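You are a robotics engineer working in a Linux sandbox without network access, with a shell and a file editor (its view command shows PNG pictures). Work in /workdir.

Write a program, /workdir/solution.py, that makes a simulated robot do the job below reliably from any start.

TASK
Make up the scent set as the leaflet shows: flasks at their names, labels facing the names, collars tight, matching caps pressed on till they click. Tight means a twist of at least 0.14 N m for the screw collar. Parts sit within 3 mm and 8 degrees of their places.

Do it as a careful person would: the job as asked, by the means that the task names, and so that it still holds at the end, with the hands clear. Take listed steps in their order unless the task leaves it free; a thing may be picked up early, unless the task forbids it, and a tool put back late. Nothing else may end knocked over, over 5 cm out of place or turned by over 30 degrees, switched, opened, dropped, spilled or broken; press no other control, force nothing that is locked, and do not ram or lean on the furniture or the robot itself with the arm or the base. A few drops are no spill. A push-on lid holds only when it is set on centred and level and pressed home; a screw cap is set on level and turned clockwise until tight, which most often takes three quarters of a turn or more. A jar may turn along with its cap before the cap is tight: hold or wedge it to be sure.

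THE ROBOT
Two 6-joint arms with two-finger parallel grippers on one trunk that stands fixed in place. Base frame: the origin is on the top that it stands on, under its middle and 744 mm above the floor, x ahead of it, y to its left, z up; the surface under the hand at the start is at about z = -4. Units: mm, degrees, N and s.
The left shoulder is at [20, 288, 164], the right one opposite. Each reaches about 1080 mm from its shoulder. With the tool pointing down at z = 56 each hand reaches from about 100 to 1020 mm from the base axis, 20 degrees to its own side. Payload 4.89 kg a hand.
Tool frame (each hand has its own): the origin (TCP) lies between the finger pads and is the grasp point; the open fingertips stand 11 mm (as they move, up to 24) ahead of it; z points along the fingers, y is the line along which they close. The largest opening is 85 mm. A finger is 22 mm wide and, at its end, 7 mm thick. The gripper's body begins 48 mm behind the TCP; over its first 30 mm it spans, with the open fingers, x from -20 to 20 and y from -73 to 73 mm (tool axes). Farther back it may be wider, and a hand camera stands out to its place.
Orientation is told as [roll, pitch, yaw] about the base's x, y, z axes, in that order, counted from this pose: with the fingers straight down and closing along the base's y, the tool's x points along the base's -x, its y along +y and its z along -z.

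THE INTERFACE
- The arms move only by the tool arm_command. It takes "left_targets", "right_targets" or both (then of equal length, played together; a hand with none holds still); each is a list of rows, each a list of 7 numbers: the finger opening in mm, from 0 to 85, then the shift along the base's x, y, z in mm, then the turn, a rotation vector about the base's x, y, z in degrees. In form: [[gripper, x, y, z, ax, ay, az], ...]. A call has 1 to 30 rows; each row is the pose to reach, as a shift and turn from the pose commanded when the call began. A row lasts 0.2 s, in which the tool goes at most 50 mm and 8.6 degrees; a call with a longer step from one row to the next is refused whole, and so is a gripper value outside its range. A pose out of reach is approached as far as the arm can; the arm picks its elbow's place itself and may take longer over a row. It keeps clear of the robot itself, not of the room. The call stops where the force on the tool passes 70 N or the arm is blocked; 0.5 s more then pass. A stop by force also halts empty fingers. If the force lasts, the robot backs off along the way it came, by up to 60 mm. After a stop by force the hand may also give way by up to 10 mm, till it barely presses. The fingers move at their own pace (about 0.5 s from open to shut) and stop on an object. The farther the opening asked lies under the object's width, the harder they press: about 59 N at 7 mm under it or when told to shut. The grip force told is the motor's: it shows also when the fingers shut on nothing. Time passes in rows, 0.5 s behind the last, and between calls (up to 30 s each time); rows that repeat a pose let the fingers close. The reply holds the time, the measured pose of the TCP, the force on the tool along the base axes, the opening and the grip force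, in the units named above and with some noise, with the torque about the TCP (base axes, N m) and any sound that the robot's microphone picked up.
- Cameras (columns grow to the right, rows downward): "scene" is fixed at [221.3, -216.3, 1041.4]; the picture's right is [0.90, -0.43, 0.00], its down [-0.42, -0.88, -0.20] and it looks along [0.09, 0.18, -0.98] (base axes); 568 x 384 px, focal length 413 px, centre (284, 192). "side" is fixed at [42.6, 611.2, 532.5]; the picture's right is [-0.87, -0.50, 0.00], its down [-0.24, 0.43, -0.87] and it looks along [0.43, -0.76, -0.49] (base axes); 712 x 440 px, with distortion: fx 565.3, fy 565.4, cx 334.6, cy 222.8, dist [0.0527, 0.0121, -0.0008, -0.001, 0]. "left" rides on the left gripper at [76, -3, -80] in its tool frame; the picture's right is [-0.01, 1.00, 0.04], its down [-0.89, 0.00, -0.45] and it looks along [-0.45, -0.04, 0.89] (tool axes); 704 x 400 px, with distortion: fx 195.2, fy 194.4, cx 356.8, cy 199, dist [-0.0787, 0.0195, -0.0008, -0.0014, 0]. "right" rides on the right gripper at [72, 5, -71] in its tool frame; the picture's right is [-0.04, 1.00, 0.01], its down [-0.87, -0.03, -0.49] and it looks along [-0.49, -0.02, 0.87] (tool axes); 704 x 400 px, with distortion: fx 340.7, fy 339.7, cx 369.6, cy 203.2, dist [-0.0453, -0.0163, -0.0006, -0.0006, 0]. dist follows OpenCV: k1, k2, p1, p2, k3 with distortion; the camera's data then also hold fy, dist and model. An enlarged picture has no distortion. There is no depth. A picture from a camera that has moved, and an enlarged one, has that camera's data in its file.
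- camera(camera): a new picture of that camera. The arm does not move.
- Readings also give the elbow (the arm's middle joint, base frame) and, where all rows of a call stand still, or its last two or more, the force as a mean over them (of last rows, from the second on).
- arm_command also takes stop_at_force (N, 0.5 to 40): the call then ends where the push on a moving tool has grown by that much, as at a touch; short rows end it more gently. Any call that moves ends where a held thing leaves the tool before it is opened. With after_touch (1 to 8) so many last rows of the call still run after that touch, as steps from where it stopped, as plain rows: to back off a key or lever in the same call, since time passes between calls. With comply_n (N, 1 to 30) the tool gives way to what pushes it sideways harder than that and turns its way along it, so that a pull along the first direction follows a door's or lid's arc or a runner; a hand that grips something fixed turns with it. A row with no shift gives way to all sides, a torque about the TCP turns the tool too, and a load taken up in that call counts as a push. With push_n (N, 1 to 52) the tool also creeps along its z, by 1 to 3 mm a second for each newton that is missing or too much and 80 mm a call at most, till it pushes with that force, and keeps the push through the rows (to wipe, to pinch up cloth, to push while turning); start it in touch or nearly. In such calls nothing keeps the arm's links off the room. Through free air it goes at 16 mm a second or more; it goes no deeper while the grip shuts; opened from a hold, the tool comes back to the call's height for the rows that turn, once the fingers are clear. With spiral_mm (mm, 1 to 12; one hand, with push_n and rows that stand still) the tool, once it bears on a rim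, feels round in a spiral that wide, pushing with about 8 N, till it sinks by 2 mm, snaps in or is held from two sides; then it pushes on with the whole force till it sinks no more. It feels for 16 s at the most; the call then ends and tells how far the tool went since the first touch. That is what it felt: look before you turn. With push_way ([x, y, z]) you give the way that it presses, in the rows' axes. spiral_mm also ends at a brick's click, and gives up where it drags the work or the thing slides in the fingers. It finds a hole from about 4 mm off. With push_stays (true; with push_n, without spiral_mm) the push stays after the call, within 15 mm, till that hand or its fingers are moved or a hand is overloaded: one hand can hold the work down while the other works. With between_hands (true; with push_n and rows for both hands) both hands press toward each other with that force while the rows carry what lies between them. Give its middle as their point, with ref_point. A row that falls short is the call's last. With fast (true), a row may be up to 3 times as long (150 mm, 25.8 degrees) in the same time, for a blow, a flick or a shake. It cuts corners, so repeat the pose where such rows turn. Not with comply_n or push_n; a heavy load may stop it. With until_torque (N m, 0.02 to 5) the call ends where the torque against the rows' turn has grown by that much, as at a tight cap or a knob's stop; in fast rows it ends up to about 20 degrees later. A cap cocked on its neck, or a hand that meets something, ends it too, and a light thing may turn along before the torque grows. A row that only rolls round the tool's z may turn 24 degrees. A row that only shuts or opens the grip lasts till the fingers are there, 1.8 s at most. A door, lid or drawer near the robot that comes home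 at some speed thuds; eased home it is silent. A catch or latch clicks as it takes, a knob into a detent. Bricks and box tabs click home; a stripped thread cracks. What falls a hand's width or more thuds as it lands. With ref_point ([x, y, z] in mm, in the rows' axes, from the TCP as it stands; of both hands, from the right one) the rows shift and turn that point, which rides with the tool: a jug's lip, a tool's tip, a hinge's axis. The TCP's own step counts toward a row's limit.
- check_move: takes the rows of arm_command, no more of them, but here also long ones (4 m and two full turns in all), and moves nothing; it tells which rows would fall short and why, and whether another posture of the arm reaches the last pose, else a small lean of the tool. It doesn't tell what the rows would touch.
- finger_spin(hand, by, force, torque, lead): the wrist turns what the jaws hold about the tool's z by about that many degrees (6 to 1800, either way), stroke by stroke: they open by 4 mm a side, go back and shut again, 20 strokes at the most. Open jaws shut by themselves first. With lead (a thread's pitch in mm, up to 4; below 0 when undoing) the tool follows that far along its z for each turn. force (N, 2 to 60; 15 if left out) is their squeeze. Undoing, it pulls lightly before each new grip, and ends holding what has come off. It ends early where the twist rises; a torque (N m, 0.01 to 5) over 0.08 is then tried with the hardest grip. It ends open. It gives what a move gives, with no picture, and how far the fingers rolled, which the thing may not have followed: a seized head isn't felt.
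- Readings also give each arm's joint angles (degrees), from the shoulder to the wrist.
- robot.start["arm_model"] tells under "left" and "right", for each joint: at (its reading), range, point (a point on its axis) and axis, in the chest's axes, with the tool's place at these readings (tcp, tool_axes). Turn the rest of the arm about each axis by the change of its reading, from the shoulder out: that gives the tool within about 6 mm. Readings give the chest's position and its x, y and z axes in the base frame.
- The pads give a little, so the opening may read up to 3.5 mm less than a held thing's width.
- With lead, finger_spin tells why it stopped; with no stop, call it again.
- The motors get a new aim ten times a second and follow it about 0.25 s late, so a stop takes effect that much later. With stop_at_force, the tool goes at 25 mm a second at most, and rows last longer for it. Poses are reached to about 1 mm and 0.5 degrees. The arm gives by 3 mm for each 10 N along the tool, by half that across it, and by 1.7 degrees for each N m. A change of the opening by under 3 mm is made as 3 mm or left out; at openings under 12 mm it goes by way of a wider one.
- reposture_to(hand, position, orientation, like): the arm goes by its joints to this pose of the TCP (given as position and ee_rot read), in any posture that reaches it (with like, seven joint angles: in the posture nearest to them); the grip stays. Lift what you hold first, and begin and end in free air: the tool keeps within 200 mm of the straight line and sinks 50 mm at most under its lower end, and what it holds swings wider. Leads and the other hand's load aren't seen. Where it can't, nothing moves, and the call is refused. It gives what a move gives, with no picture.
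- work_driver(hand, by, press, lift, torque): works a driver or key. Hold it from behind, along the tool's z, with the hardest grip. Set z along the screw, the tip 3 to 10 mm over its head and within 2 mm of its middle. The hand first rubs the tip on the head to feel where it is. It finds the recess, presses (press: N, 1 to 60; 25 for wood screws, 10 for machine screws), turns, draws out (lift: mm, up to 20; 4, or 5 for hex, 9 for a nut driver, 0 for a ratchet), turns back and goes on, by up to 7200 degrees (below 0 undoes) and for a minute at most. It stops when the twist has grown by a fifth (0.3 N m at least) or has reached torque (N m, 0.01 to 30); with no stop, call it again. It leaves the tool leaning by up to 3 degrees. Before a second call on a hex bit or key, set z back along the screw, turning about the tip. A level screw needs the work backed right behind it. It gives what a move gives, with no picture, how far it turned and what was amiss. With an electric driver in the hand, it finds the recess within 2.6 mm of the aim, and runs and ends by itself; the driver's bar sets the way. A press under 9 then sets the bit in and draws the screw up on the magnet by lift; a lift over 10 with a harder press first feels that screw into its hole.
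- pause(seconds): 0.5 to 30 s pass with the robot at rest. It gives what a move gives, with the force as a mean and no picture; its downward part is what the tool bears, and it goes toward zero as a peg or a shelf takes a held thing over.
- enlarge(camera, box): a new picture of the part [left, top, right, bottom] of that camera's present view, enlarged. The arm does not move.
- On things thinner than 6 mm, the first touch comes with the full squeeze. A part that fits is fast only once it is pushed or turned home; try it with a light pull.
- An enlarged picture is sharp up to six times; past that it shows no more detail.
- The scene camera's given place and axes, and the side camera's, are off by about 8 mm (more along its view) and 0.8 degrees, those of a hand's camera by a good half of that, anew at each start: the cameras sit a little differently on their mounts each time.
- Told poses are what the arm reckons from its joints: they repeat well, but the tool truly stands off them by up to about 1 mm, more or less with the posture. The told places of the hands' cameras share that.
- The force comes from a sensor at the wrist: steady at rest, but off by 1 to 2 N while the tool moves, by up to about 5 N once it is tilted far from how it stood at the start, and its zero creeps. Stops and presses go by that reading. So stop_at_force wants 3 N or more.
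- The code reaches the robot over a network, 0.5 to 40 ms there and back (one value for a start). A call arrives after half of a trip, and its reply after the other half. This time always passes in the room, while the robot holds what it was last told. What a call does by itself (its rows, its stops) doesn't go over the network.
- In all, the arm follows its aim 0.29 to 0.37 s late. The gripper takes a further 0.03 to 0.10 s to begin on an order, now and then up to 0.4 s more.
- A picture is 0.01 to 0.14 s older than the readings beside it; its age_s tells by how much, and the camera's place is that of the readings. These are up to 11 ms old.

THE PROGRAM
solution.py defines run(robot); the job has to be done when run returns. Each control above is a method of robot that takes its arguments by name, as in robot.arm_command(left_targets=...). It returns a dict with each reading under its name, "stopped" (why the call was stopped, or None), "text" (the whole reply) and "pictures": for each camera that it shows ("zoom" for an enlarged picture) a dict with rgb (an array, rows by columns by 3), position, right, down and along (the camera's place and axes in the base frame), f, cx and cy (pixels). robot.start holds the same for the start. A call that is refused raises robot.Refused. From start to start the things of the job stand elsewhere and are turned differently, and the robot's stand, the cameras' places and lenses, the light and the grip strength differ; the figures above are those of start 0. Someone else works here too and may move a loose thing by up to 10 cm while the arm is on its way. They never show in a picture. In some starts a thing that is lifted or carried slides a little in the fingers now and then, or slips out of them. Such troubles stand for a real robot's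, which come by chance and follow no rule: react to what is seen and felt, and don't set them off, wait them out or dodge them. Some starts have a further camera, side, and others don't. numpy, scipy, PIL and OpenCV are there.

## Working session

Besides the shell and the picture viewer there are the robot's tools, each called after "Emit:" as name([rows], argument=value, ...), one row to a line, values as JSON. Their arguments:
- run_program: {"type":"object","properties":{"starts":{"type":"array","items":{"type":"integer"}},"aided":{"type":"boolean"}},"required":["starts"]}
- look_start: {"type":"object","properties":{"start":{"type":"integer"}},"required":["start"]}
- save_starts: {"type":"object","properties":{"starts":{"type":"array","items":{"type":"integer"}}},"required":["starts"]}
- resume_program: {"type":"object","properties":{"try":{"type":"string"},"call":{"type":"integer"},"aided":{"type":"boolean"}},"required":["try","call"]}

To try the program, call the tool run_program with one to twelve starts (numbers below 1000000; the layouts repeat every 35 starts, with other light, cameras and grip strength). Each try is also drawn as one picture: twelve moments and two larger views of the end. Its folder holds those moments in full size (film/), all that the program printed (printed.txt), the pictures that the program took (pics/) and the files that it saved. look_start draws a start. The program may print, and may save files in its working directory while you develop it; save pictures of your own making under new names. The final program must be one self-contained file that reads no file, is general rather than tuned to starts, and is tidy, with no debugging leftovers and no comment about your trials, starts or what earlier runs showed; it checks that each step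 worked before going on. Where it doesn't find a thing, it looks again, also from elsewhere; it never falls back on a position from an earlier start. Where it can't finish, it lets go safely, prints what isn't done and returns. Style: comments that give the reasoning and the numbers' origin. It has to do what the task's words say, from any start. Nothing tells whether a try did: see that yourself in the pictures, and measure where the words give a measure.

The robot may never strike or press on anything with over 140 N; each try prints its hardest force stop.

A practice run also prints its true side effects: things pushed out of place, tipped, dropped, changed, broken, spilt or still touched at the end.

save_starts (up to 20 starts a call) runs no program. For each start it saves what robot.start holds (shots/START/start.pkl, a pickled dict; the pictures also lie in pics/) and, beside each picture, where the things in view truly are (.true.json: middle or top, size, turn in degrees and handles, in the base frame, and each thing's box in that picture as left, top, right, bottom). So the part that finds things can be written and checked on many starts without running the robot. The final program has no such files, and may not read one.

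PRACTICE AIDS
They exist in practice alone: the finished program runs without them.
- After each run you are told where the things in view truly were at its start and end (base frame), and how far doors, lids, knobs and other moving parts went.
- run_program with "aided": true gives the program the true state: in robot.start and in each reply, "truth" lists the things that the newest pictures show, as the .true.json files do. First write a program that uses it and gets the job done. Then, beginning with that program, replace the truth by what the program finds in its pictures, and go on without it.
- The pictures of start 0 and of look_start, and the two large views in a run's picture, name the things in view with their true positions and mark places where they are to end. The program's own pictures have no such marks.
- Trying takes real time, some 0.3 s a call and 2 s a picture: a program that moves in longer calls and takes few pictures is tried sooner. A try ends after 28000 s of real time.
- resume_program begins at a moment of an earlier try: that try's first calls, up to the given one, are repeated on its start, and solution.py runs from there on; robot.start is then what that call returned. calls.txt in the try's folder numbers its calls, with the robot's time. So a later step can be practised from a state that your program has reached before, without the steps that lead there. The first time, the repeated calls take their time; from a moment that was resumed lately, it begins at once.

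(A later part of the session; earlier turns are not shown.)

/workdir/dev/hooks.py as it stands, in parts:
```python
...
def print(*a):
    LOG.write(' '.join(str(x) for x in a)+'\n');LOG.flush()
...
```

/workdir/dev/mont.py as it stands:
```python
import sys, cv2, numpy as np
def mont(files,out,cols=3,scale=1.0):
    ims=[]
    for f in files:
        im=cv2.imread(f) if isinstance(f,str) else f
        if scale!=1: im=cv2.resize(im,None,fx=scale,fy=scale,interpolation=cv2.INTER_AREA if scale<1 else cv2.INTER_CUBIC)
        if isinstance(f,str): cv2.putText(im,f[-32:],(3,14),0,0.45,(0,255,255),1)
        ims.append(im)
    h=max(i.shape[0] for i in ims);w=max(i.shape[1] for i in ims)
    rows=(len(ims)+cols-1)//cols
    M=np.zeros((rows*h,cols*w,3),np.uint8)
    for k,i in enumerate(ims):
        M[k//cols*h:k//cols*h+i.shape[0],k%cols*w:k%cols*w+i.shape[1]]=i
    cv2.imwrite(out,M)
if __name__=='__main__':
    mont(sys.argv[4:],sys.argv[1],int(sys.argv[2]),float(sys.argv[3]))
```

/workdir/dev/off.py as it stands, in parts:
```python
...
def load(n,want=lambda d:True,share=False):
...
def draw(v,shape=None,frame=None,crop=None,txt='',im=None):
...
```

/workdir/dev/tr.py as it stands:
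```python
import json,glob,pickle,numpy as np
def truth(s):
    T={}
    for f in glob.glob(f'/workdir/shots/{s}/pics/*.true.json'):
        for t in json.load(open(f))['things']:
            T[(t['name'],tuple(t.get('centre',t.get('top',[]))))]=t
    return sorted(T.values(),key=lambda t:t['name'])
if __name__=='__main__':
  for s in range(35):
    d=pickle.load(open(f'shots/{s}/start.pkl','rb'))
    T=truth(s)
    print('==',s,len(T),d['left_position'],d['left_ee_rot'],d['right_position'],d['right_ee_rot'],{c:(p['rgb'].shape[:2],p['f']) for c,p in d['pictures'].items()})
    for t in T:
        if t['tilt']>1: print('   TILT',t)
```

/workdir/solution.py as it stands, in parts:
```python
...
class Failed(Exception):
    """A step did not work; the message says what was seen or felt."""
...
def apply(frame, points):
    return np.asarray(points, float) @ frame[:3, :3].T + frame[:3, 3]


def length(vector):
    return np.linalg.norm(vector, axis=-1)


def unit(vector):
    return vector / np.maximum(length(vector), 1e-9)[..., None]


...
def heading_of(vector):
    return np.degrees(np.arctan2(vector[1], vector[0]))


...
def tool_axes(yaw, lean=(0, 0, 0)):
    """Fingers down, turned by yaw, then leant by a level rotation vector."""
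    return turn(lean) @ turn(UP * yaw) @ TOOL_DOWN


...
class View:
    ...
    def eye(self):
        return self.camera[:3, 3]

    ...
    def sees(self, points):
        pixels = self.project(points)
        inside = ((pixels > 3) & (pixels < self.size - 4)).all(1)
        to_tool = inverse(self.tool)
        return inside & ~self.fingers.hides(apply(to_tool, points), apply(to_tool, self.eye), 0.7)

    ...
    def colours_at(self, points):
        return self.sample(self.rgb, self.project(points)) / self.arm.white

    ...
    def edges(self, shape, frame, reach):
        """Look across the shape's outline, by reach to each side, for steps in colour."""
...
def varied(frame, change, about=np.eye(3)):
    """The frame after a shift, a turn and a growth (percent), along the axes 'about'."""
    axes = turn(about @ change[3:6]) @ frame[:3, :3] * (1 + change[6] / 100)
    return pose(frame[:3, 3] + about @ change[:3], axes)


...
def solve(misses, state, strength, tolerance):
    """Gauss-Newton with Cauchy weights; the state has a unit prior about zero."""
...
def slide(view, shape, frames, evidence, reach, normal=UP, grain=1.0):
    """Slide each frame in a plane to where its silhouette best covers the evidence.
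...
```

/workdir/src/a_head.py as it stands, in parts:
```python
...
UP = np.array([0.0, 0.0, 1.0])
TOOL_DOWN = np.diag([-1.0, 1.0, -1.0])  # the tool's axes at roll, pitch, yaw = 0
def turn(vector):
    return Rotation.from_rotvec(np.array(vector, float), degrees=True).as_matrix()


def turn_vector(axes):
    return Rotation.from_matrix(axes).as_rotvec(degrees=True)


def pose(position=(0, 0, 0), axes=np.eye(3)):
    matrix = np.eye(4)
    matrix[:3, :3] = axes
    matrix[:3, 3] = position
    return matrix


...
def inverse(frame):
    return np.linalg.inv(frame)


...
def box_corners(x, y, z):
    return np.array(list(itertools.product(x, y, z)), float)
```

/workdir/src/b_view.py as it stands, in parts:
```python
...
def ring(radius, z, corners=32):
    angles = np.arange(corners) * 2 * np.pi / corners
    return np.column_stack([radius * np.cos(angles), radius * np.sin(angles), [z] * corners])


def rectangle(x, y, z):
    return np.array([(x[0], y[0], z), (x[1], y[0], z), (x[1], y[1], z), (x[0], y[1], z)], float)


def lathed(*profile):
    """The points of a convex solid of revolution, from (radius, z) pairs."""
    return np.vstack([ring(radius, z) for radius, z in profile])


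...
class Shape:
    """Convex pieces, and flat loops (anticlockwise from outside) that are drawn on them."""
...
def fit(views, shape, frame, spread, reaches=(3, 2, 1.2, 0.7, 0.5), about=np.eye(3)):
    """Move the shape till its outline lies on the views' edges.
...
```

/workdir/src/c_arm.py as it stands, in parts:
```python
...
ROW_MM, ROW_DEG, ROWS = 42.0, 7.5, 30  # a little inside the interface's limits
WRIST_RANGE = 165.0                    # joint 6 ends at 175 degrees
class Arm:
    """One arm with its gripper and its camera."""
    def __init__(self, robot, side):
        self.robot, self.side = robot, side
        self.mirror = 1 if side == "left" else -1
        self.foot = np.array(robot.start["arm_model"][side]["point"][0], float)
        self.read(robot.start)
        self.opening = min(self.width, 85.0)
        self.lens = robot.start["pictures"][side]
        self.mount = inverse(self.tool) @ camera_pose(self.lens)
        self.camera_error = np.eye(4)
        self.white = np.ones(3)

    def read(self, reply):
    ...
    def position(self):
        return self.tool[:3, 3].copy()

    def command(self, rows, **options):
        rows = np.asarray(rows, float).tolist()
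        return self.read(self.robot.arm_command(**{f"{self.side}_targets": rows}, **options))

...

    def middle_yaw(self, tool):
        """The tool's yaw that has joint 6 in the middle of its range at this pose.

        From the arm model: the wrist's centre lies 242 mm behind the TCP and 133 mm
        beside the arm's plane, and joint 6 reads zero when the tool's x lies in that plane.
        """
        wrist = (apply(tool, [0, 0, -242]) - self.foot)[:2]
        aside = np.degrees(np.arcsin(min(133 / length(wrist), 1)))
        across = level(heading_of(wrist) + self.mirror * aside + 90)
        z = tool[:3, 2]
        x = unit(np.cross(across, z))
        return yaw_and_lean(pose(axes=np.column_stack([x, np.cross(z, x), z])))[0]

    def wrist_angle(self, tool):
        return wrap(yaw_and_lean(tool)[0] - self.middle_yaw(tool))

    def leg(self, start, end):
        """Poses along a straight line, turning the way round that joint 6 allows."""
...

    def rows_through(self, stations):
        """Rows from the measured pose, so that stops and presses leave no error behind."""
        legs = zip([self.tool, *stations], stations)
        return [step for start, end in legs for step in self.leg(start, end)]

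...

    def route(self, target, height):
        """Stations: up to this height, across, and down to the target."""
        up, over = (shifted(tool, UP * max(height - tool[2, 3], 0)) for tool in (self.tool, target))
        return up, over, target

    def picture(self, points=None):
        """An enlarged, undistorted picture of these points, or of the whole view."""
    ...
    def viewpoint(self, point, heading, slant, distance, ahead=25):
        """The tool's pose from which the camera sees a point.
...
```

Emit:
resume_program(try="runs/006_start0", call=144)

```text
start 0: the program ran to its end; ended at 375 s after 63 calls; force stops 0; side effects: none; picture: runs/008_start0/film.png
truly, at the start (base frame, mm): rose flask middle [338.0, 209.0, 41.0], turned -140.0 degrees; spray pump middle [454.0, 157.0, 51.0], turned -91.0 degrees; violet flask middle [276.0, 59.0, 41.0], turned -111.0 degrees; spray pump middle [453.0, 108.0, 51.0], turned -129.0 degrees; lime flask middle [357.0, 57.0, 41.0], turned -56.0 degrees; spray pump middle [452.0, 59.0, 51.0], turned -113.0 degrees; amber flask middle [184.0, 140.0, 30.0], turned 101.0 degrees; spray pump middle [451.0, 11.0, 51.0], turned -91.0 degrees; screw collar middle [263.0, -321.0, 17.0], turned -91.0 degrees; pink flask cap middle [438.0, -334.0, 21.0], turned 105.0 degrees; screw collar middle [261.0, -385.0, 17.0], turned -91.0 degrees; purple flask cap middle [410.0, -386.0, 21.0], turned -123.0 degrees; screw collar middle [331.0, -323.0, 17.0], turned -91.0 degrees; green flask cap middle [351.0, -427.0, 21.0], turned -45.0 degrees; screw collar middle [423.0, -474.0, 17.0], turned -22.0 degrees; orange flask cap middle [474.0, -202.0, 21.0], turned 150.0 degrees
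truly, at the end (base frame, mm): rose flask middle [339.0, 209.0, 41.0], turned -140.0 degrees; spray pump middle [454.0, 157.0, 51.0], turned -91.0 degrees; violet flask middle [296.0, -103.0, 50.0], turned -91.0 degrees; spray pump middle [453.0, 108.0, 51.0], turned -130.0 degrees; lime flask middle [294.0, -170.0, 50.0], turned -90.0 degrees; spray pump middle [297.0, -104.0, 69.0], turned -113.0 degrees; amber flask middle [184.0, 140.0, 30.0], turned 101.0 degrees; spray pump middle [295.0, -170.0, 69.0], turned -90.0 degrees; screw collar middle [263.0, -321.0, 17.0], turned -91.0 degrees; pink flask cap middle [438.0, -334.0, 21.0], turned 105.0 degrees; purple flask cap middle [296.0, -103.0, 105.0], turned -168.0 degrees; screw collar middle [296.0, -103.0, 85.0], turned 2.0 degrees; green flask cap middle [351.0, -427.0, 21.0], turned -45.0 degrees; screw collar middle [294.0, -170.0, 86.0], turned -47.0 degrees; orange flask cap middle [474.0, -202.0, 21.0], turned 150.0 degrees; marble stand middle [291.0, -137.0, 19.0], turned -91.0 degrees
```

```bash
cd /workdir; cat $(ls -d runs/* | tail -1)/log.txt | tr -s ' '| grep -v '^right_\|^chest' | cut -c1-230
```

```text
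start right [ 295.7 -103.3 123.4] [-0.1, -0.2, 0.0] w 26.8 ff 58.8 F [-0.1 0.1 1. ] T [0.01 0.09 0.02] {'stopped': 'stopped in row 13 ..: the force on the tool changed ', 'clock': 299.1, 'arm_model': {'left': {'at': [16.87, 7.55, 
push30 right [ 295.7 -102.5 122. ] [-0.2, 0.0, 0.0] w 26.8 ff 58.7 F [-8.1 -5.8 33.6] T [-0.18 0.34 0. ] {'clock': 301.4, 'heard': 'snap'}
_force: 58.7
right joints allow a turn about the tool's z of: [140.0, -200.0]
heard: snap
still right [ 295.7 -102.5 122. ] [-0.2, 0.0, 0.0] w 26.8 ff 58.7 F [-5.6 -4.3 27. ] T [-0.07 0.27 0.02] {'clock': 302.6}
up1 right [ 295.7 -102.4 122. ] [-0.2, 0.0, 0.0] w 26.8 ff 58.6 F [-5.2 -4. 24.4] T [-0.09 0.24 0.01] {'clock': 303.9}
up1 right [ 295.6 -102.7 122. ] [0.0, -0.1, 0.0] w 26.8 ff 59.1 F [-3.6 -1.4 21.1] T [-0.04 0.23 0.02] {'clock': 305.1}
open right [ 295.6 -102.7 122.1] [-0.1, 0.0, 0.0] w 38.3 ff 0.0 F [ 0.4 -0.3 -0.3] T [0.05 0.08 0.01] {'clock': 307.0}
up20 right [ 295.6 -102.8 133.4] [-0.1, 0.0, 0.0] w 38.3 ff 0.1 F [ 0.2 -0.4 -0.6] T [0.06 0.04 0. ] {'clock': 308.0}
up20 right [ 295.6 -102.7 153.8] [-0.1, 0.0, 0.0] w 38.3 ff 0.0 F [ 0.1 0.2 -0.3] T [-0.01 0.03 0. ] {'clock': 309.1}
up20 right [ 295.5 -102.6 173.6] [-0.1, 0.0, 0.0] w 38.3 ff 0.0 F [-0.1 -0.5 -0.1] T [ 0.08 -0.01 -0.01] {'clock': 310.1}
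[ 2. -2. 0.] [ 0.5 -0.4 -0.1] [ 0.5 -0.4 -0.1] [ 0.5 -0.4 -0.2] [ 0.5 -0.4 -0.1] [ 0.4 -0.3 0.2] [ 0.6 -0.2 0.6] 4.5
[ 2. -8. 0.] [ 0.4 -0.1 0.6] [0.3 0. 0.3] [0.3 0. 0.3] [0.3 0. 0.3] [ 0.1 -0.1 0.5] [ 0. -0.2 0.2] 4.3
[20. 14. -0.] [ 0.4 -0.6 0. ] [ 0.4 -0.8 0. ] [ 0.4 -0.8 0. ] [ 0.4 -0.8 0. ] [ 0.4 -0.6 -0.1] [ 0.3 -0.7 0.4] 4.5
[-19. -9. 0.] [ 0.6 -0.1 0.4] [ 0.7 -0. 0.3] [ 0.7 -0. 0.3] [ 0.7 -0. 0.3] [ 0.6 -0. 0.2] [ 0.6 -0.2 0.2] 4.3
[-35. -3. -0.] [ 0.4 -1.1 0. ] [ 0.6 -1. -0.1] [ 0.6 -1. -0.1] [ 0.6 -1. -0.1] [ 0.9 -0.9 -0.2] [ 0.6 -0.8 0. ] 3.9
[-11. -8. -0.] [ 0.6 -0.6 0. ] [ 0.6 -0.5 0.2] [ 0.6 -0.5 0.3] [ 0.6 -0.5 0.3] [ 0.4 -0.3 0.1] [ 0.5 -0.6 -0.2] 4.0
[ 6. 16. -0.] [ 0.4 -0.1 -0.3] [ 0.3 -0.3 -0.3] [ 0.3 -0.3 -0.3] [ 0.3 -0.3 -0.3] [ 0.6 -0.1 0.6] [ 0.4 -0.2 -0.2] 4.0
[ 20. -10. 0.] [ 0.9 -0.2 1.1] [ 0.6 -0.1 1. ] [ 0.6 -0.1 1. ] [ 0.6 -0.1 1. ] [ 0.5 -0.3 0.5] [ 0.3 -0.6 -0.2] 3.9
[ 33.4 -14.1 0. 128.3 113.9 90. -160.3]
wrapped right hand would fall short: row 10, 11, 12, 13, 14, 15, 16 (row 10: joint 6 at its end (1 is at the shoulder); short by 1.0 mm and 145.0 degrees; another posture of the arm reaches the last pose)
plain every row is in reach
roll right [ 281. -113.9 173.9] [0.0, -0.1, -128.3] w 38.3 ff 0.0 F [-0.3 -0.1 0. ] T [ 0.03 -0.04 0.01] {'clock': 368.2}
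[ 33.5 -14.2 0. 128.3 114. 90.1 161.8] 2.5101633071899414
roll right [ 280.9 -114. 173.6] [0.1, -0.1, -166.1] w 38.3 ff 0.1 F [-0.3 -0.1 0. ] T [ 0.03 -0.04 0.02] {'clock': 371.6}
[ 33.4 -14.2 0. 128.3 114. 90. -160.5]
roll+z right [ 281. -113.8 172.2] [0.0, 0.0, -128.6] w 38.3 ff 0.1 F [-0.5 0. 0.3] T [ 0.01 -0.05 0.01] {'clock': 375.1}
```

```bash
cd /workdir; cat > src/d_parts.py <<'E'
# ---------------------------------------------------------------- the parts

# Sizes were measured in calibrated close views, for a tray with a pitch of 66.3 mm. The whole
# set scales with the tray. A part's frame has its origin at its lower end and z up its axis.
POCKETS = [(1.5 - index) * 66.3 for index in range(4)]  # along the tray's y
TAG_X, TAG_HALF, POCKET_HALF = (-35.7, -21.3), 24.25, 17.0
FLASK_HALF, FLASK_TOP, PUMP_TOP, COLLAR_TOP, CAP_TOP = 16.3, 67.9, 81.7, 20.7, 29.1
LABEL_Y, LABEL_Z = (13.25, -13.25), (20.8, 43.1)  # on the flask's -x face


def tray_shape():
    """The tray's top: origin amid the pockets, the name tags toward -x."""
    top = box_corners([-39.05, 31.75], [-136.5, 136.5], [-0.01, 0])
    tags = [rectangle(TAG_X, (y - TAG_HALF, y + TAG_HALF), 0.3) for y in POCKETS]
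    pockets = [rectangle((-POCKET_HALF, POCKET_HALF), (y - POCKET_HALF, y + POCKET_HALF), 0)
               for y in POCKETS]
    return Shape([top], tags + pockets, spacing=3)


def flask_shape(scale):
    corner = ring(1.8, 0, 12)[:4] + [FLASK_HALF - 1.8, FLASK_HALF - 1.8, 0]
    square = np.vstack([corner @ turn(UP * angle).T for angle in (0, 90, 180, 270)])
    body = np.vstack([square, square + UP * 53.6, square * 0.96 + UP * 55.2, ring(8.4, 57.3)])
    neck = lathed((8.4, 56), (8.4, FLASK_TOP))
    return Shape([body, neck], [ring(6.15, FLASK_TOP)], scale)


def pump_shape(scale, tube=True):
    head = lathed((5.95, 58), (5.95, PUMP_TOP - 1), (5.15, PUMP_TOP))
    flange = lathed((8.7, 56.9), (8.7, 58.5))
    below = [lathed((1.9, 0), (1.9, 41)), lathed((4.5, 40), (4.5, 57.5))] if tube else []
    return Shape([head, flange, *below], [ring(5.15, PUMP_TOP)], scale)


def collar_shape(scale):
    body = lathed((12.5, 0), (12.5, 14.6), (10.7, 16.5))
    spigot = lathed((9.3, 15), (9.3, COLLAR_TOP))
    return Shape([body, spigot], [ring(6.5, COLLAR_TOP), ring(9.6, 0)[::-1]], scale)


def cap_shape(scale):
    body = lathed((13.45, 0), (13.45, 27.2), (11.7, CAP_TOP))
    return Shape([body], [ring(9.8, 0)[::-1]], scale)


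E
cd dev; cat > c4.py <<'E'
from off import *
V=load(6);ims=[]
S=dict(flask=(flask_shape(1),52),pump=(pump_shape(1),85.6),collar=(collar_shape(1),26),cap=(cap_shape(1),31.3))
for v in V:
    k=v.tag.rstrip('234')
    if v.tag in('pump3','collar4','cap3'):continue
    s,h=S[k];f0=v.tool@pose([0,0,h],TOOL_DOWN)
    f,sup=fit([v],s,f0,[2,.5,3,.5,3,.5,0],about=v.tool[:3,:3]);g=inverse(v.tool)@f
    f2,sup2=fit([v],s,f0,[2,.5,3,0,0,0,0],about=v.tool[:3,:3]);g2=inverse(v.tool)@f2
    print(v.tag,g[:3,3],turn_vector(g[:3,:3]@TOOL_DOWN),round(sup,2),'|',g2[:3,3],round(sup2,2))
    im=draw(v,s,f,400,v.tag)
    if v.tag[-1]=='2' and k not in [i[0] for i in ims]:ims.append((k,im))
mont([i[1] for i in ims],'m1.png',4)
E
python3 c4.py
```

```text
flask [-0.9   0.34 52.67] [-0.07 -0.11 -0.  ] 0.93 | [-0.86  0.3  52.74] 0.9
flask2 [-1.47  0.29 52.87] [ 0.03 -0.41  0.16] 0.83 | [-1.29  0.32 53.08] 0.83
flask [-1.56  0.18 51.29] [ 0.02 -0.64 -0.04] 0.92 | [-1.32  0.19 51.65] 0.9
flask2 [-0.79  0.55 51.37] [-0.27  0.09  0.29] 0.84 | [-0.8   0.36 51.31] 0.85
pump [-1.32  0.32 85.31] [-0.23 -0.23 -0.01] 0.79 | [-1.52  0.28 85.79] 0.8
pump2 [-0.91  0.26 86.43] [ 0.02  0.98 -0.01] 0.82 | [-0.7   0.23 85.05] 0.83
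pump [-0.46  0.26 86.47] [-0.11  0.1  -0.01] 0.78 | [-0.22  0.24 86.15] 0.76
pump2 [-1.35  0.34 88.54] [ 0.03  1.11 -0.01] 0.85 | [-0.29  0.26 86.17] 0.81
collar [ 1.26  0.15 24.59] [-0.03  0.29  0.  ] 0.94 | [ 1.24  0.14 24.51] 0.95
collar2 [ 1.27  0.21 24.62] [-0.11  0.37  0.  ] 0.92 | [ 1.25  0.17 24.51] 0.94
collar3 [ 1.4   0.14 24.77] [0.02 1.   0.01] 0.82 | [ 1.67  0.15 24.03] 0.8
collar [ 0.59  0.13 25.62] [0.01 0.33 0.  ] 0.95 | [ 0.6   0.13 25.5 ] 0.96
collar2 [ 0.78  0.14 25.46] [0.05 0.54 0.  ] 0.93 | [ 0.8   0.16 25.25] 0.93
collar3 [ 0.6   0.12 26.06] [0.04 1.16 0.01] 0.81 | [ 1.32  0.17 24.54] 0.83
cap [-0.69  0.1  31.47] [-0.04  0.24 -0.  ] 0.97 | [-0.68  0.1  31.4 ] 0.98
cap2 [-0.69  0.15 31.39] [-0.01  0.01  0.  ] 0.95 | [-0.69  0.15 31.39] 0.95
```

View /workdir/dev/m1.png

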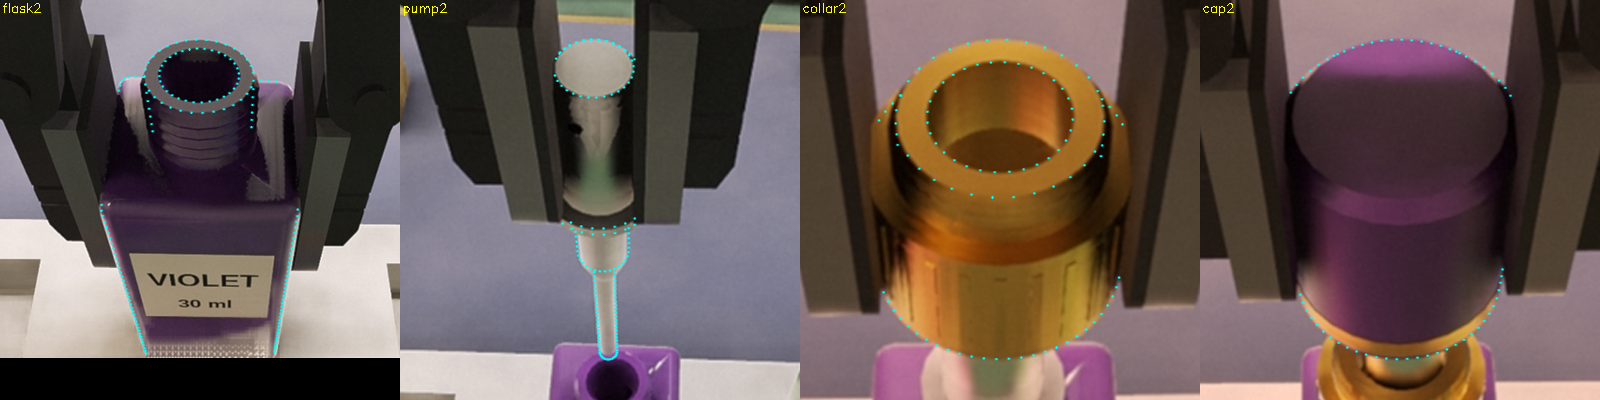

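```bash
cd /workdir
python3 - <<'E'
s=open('src/c_arm.py').read()
s=s.replace("""        self.opening = min(self.width, 85.0)
""","""        self.aim, self.opening = self.tool, min(self.width, 85.0)
""")
i=s.index("    def command(");j=s.index("    def middle_yaw")
s=s[:i]+'''    def rows(self, steps):
        """Rows for these poses, with rotation vectors that run on past half a turn."""
        rows, last = [], np.zeros(3)
        for step in steps:
            vector = turn_vector(step[:3, :3] @ self.aim[:3, :3].T)
            last = min((vector + unit(vector) * 360 * turns for turns in (-1, 0, 1)),
                       key=lambda other: length(other - last))
            rows.append([self.opening, *(step[:3, 3] - self.aim[:3, 3]), *last])
        return np.array(rows).tolist()

    def play(self, steps, **options):
        """One call. Rows count from the commanded pose, which self.aim keeps track of."""
        reply = self.read(self.robot.arm_command(**{f"{self.side}_targets": self.rows(steps)},
                                                 **options))
        miss = self.position - steps[-1][:3, 3]
        twist = turn_vector(self.tool[:3, :3] @ steps[-1][:3, :3].T)
        if reply["stopped"]:
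            share = 1.0
        elif length(self.force) > 2.5:  # the arm gives way, its command does not
            share = 0.0
        else:  # friction leaves about 0.3 mm by chance; a lasting miss is an error of the aim
            share = 0.25 if length(miss) < 1.5 and length(twist) < 1 else 1.0
        self.aim = varied(steps[-1], [*(miss * share), *(twist * share), 0])
        return reply

    def grip(self, opening):
        self.opening = float(np.clip(opening, 0, 85))
        return self.play([self.aim])

'''+s[j:]
i=s.index("    def rows_through(");j=s.index("    def route(")
s=s[:i]+'''    def path(self, stations):
        legs = zip([self.aim, *stations], stations)
        return [step for start, end in legs if not np.allclose(start, end)
                for step in self.leg(start, end)] or [self.aim]

    def can_reach(self, *stations):
        if any(abs(self.wrist_angle(tool)) > WRIST_RANGE for tool in stations[1:]):
            return False
        rows = self.rows(self.path(stations))
        picks = np.unique(np.linspace(0, len(rows) - 1, ROWS).round().astype(int))
        reply = self.robot.check_move(**{f"{self.side}_targets": [rows[i] for i in picks]})
        return f"{self.side} hand would fall short" not in reply

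    def move(self, *stations):
        steps = self.path(stations)
        for first in range(0, len(steps), ROWS):
            reply = self.play(steps[first:first + ROWS])
            if reply["stopped"]:
                raise Failed(f"the {self.side} arm {reply['stopped']}")

'''+s[j:]
s=s.replace("for tool in (self.tool, target))","for tool in (self.aim, target))")
s=s.replace('''        self.camera_error = np.eye(4)
''','''        self.camera_lean = -np.degrees(np.arcsin(self.mount[0, 2]))
        self.camera_error = np.eye(4)
''')
open('src/c_arm.py','w').write(s)
E
cat > src/e_tray.py <<'E'
# ---------------------------------------------------------------- tray and calibration

TRAY = tray_shape()
TRAY_HEIGHT, POCKET_DEPTH, MAT_HEIGHT = 25.0, 15.7, 10.7


def rigid(frame):
    return pose(frame[:3, 3], frame[:3, :3] / length(frame[:3, 0]))


def match_tray(view, guesses, reach, spread):
    """The tray as one view shows it: a bright bar first, then its tags and pockets."""
    brightness = view.rgb.max(2)
    bright = np.clip(brightness / np.percentile(brightness, 97), 0, 1)
    rough = slide(view, TRAY, guesses, bright, reach, grain=2)[0][1]
    rough = slide(view, TRAY, [rough], bright, 10, grain=2)[0][1]
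    # Its side walls are bright too and pull the rough match aside, so start beside it as well.
    best = rough, 0.0
    for x, y in itertools.product((0, -9, 9), (0, -14, 14)):
        trial = fit([view], TRAY, rough @ pose([x, y, 0]), spread, (10, 8, 5, 3, 2, 1, 0.8))
        best = max(best, trial, key=lambda result: result[1])
        if best[1] > 0.85:
            break
    return best


def calibrate(arm, sightings, tray):
    """Solve for the camera's error on its mount and the tray's pose and size together.

    The told camera is off by up to 15 mm along its view, but the arm's moves are good to a
    fraction of a millimetre, so the views agree on one tray only with the right correction.
    """
    spread = np.array([4, 4, 10, 0.5, 0.5, 0.5, 30, 30, 30, 0.01, 0.01, 10, 5])

    def misses(state):
        change = state * spread
        arm.camera_error = pose(change[:3], turn(change[3:6]))
        return np.concatenate([edges.misses(varied(tray, change[6:])) for edges in sightings])

    strength = np.concatenate([edges.strength for edges in sightings])
    state = np.zeros(len(spread))
    for tolerance in (20, 2, 0.4):
        state = solve(misses, state, strength, tolerance)
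    return varied(tray, (state * spread)[6:]), np.median(np.abs(misses(state)))


class Bench:
    """Both arms, and what is known of the place where they work."""

    def __init__(self, robot):
        self.left, self.right = Arm(robot, "left"), Arm(robot, "right")
        self.tray = pose([295, 0, 30])  # only where the search for it begins
        self.busy = None

    @property
    def scale(self):
        return length(self.tray[:3, 0])

    @property
    def mat(self):
        return self.tray[2, 3] - TRAY_HEIGHT * self.scale

    def park(self, arm):
        """Out to the arm's own side, over the baskets and under the wall shelf."""
        y, z = arm.position[1:]
        rest = pose([340, arm.mirror * 600, 230], tool_axes(0))
        arm.move(*arm.route(pose([370, y, max(z, 200)], tool_axes(0)), 160), rest)

    def use(self, arm):
        if self.busy not in (None, arm):
            self.park(self.busy)
        self.busy = arm
        return arm

    def look_from(self, arm, tool):
        route = arm.route(tool, self.mat + 150)
        if not arm.can_reach(*route):
            return False
        arm.opening = 85
        arm.move(*route)
        return True

    def overview(self, arm, x, y):
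        tool = arm.viewpoint(np.array([x, y, 0]), 0, 0, 335, arm.camera_lean - 5)
        return arm.picture() if self.look_from(arm, tool) else None

    def search_tray(self, arm):
        for x, y in ((280, self.tray[1, 3]), (280, -150), (280, 150), (350, 0), (220, 0)):
            if not (view := self.overview(arm, x, y)):
                continue
            guesses = [pose([x + 15, y + aside, self.tray[2, 3]], turn(UP * yaw) * self.scale)
                       for aside in (-160, 0, 160) for yaw in range(-30, 31, 3)]
            tray, support = match_tray(view, guesses, 90, [8, 8, 15, 0.5, 0.5, 3, 0])
            if support > 0.5:
                return pose(tray[:3, 3], turn(UP * heading_of(tray[:3, 0])) * self.scale)
        raise Failed("the tray was not found")

    def calibrate(self, arm):
        """View the tray with the wrist turned, leant and at several distances."""
        self.use(arm)
        for _ in range(3):
            tray, sightings = self.search_tray(arm), []
            middle = arm.middle_yaw(pose(tray[:3, 3], TOOL_DOWN))
            for wrist, aside, slant, distance, ahead in (
                    (25, 0, 0, 310, 22), (70, -50, 42, 240, 15), (130, 30, 15, 250, 28),
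                    (-15, 50, 25, 230, 25), (-65, -30, 8, 240, 28), (-120, 0, 35, 300, 18)):
                point = apply(tray, [-10, aside, 0])
                heading = middle + arm.mirror * wrist
                if not any(self.look_from(arm, arm.viewpoint(point, heading, lean, distance, ahead))
                           for lean in (slant, (slant + ahead) / 2, ahead)):
                    continue
                view = arm.picture(apply(tray, TRAY.points * 1.1))
                seen, support = match_tray(view, [tray], 30, [5, 5, 10, 1, 1, 3, 0])
                if support > 0.75:
                    sightings.append(view.edges(TRAY, seen, 0.8))
            if len(sightings) < 4:
                continue
            tray, miss = calibrate(arm, sightings, tray)
            if miss < 0.4:
                self.tray = tray
                bare = apply(tray, [(24, y, 0) for y in range(-120, 121, 10)])
                views = [edges.view for edges in sightings]
                white = np.median(np.vstack([view.colours_at(bare)[view.sees(bare)]
                                             for view in views]), axis=0) * arm.white
                arm.white = np.float32(white / white.mean())
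                return views
        raise Failed(f"the {arm.side} camera's views of the tray do not agree")


E
cat >> dev/hooks.py <<'E'
def spy(owner,name,fmt=None):
    f=owner[name] if isinstance(owner,dict) else getattr(owner,name)
    def g(*a,**k):
        r=f(*a,**k)
        try:
            m=fmt(r,*a,**k)
            if m is not None: print(' ',name,*m)
        except Exception as e: print('spy',name,repr(e))
        return r
    if isinstance(owner,dict): owner[name]=g
    else: setattr(owner,name,g)
def fs(f): return '%s h%.1f t%.1f'%(f[:3,3].round(1),heading_of(f[:3,0]),np.degrees(np.arccos(min(unit(f[:3,2])[2],1))))
spy(globals(),'match_tray',lambda r,v,*a:(v.n,fs(r[0]),round(r[1],2)) if r[1]<.85 else None)
spy(globals(),'calibrate',lambda r,arm,s,t:(arm.side,len(s),fs(r[0]),'s %.4f miss %.2f'%(length(r[0][:3,0]),r[1]),arm.camera_error[:3,3],turn_vector(arm.camera_error[:3,:3])))
E
cat > dev/e6.py <<'E'
def run(robot):
  try:
    B=Bench(robot);T=robot.start['truth']
    for a in sorted((B.left,B.right),key=lambda a:-a.mirror*a.position[1]):B.park(a)
    for a in (B.right,B.left):
        TAG[0]='cal';B.calibrate(a);print('white',a.white,a.reply['clock'])
        for v in (90,220,350):
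            TAG[0]='wide';
            if not B.overview(a,280,B.tray[1,3]+a.mirror*v):print('no overview',v)
        seen=set()
        for t in sorted(T,key=lambda t:(-t['tilt'],t['foot_top_z'][0])):
            n=t['name']
            if n=='marble stand' or (a is B.left)!=(n.endswith('flask') or n=='spray pump') or n in seen:continue
            seen.add(n)
            if t['tilt']<2 and n not in('green flask cap','spray pump','screw collar') and np.random.default_rng(int(abs(sum(t['centre'])))).random()>.4:continue
            P=np.array(t['centre']);k=0
            for hd in (-45,45,-135,135,180,-90,90):
                tg=a.viewpoint(P,hd,33,245,28)
                if tg[0,3]<500 and k<2 and B.look_from(a,tg):
                    k+=1;TAG[0]=(n,P);a.picture(P+box_corners([-35,35],[-35,35],[-t['size'][2]/2,t['size'][2]/2]));TAG[0]='around';a.picture()
        pickle.dump(B.tray,open('tray.pkl','wb'))
  except Exception: print(traceback.format_exc())
E
cat src/*.py dev/hooks.py dev/e6.py > solution.py
```

```text
(no output)
```

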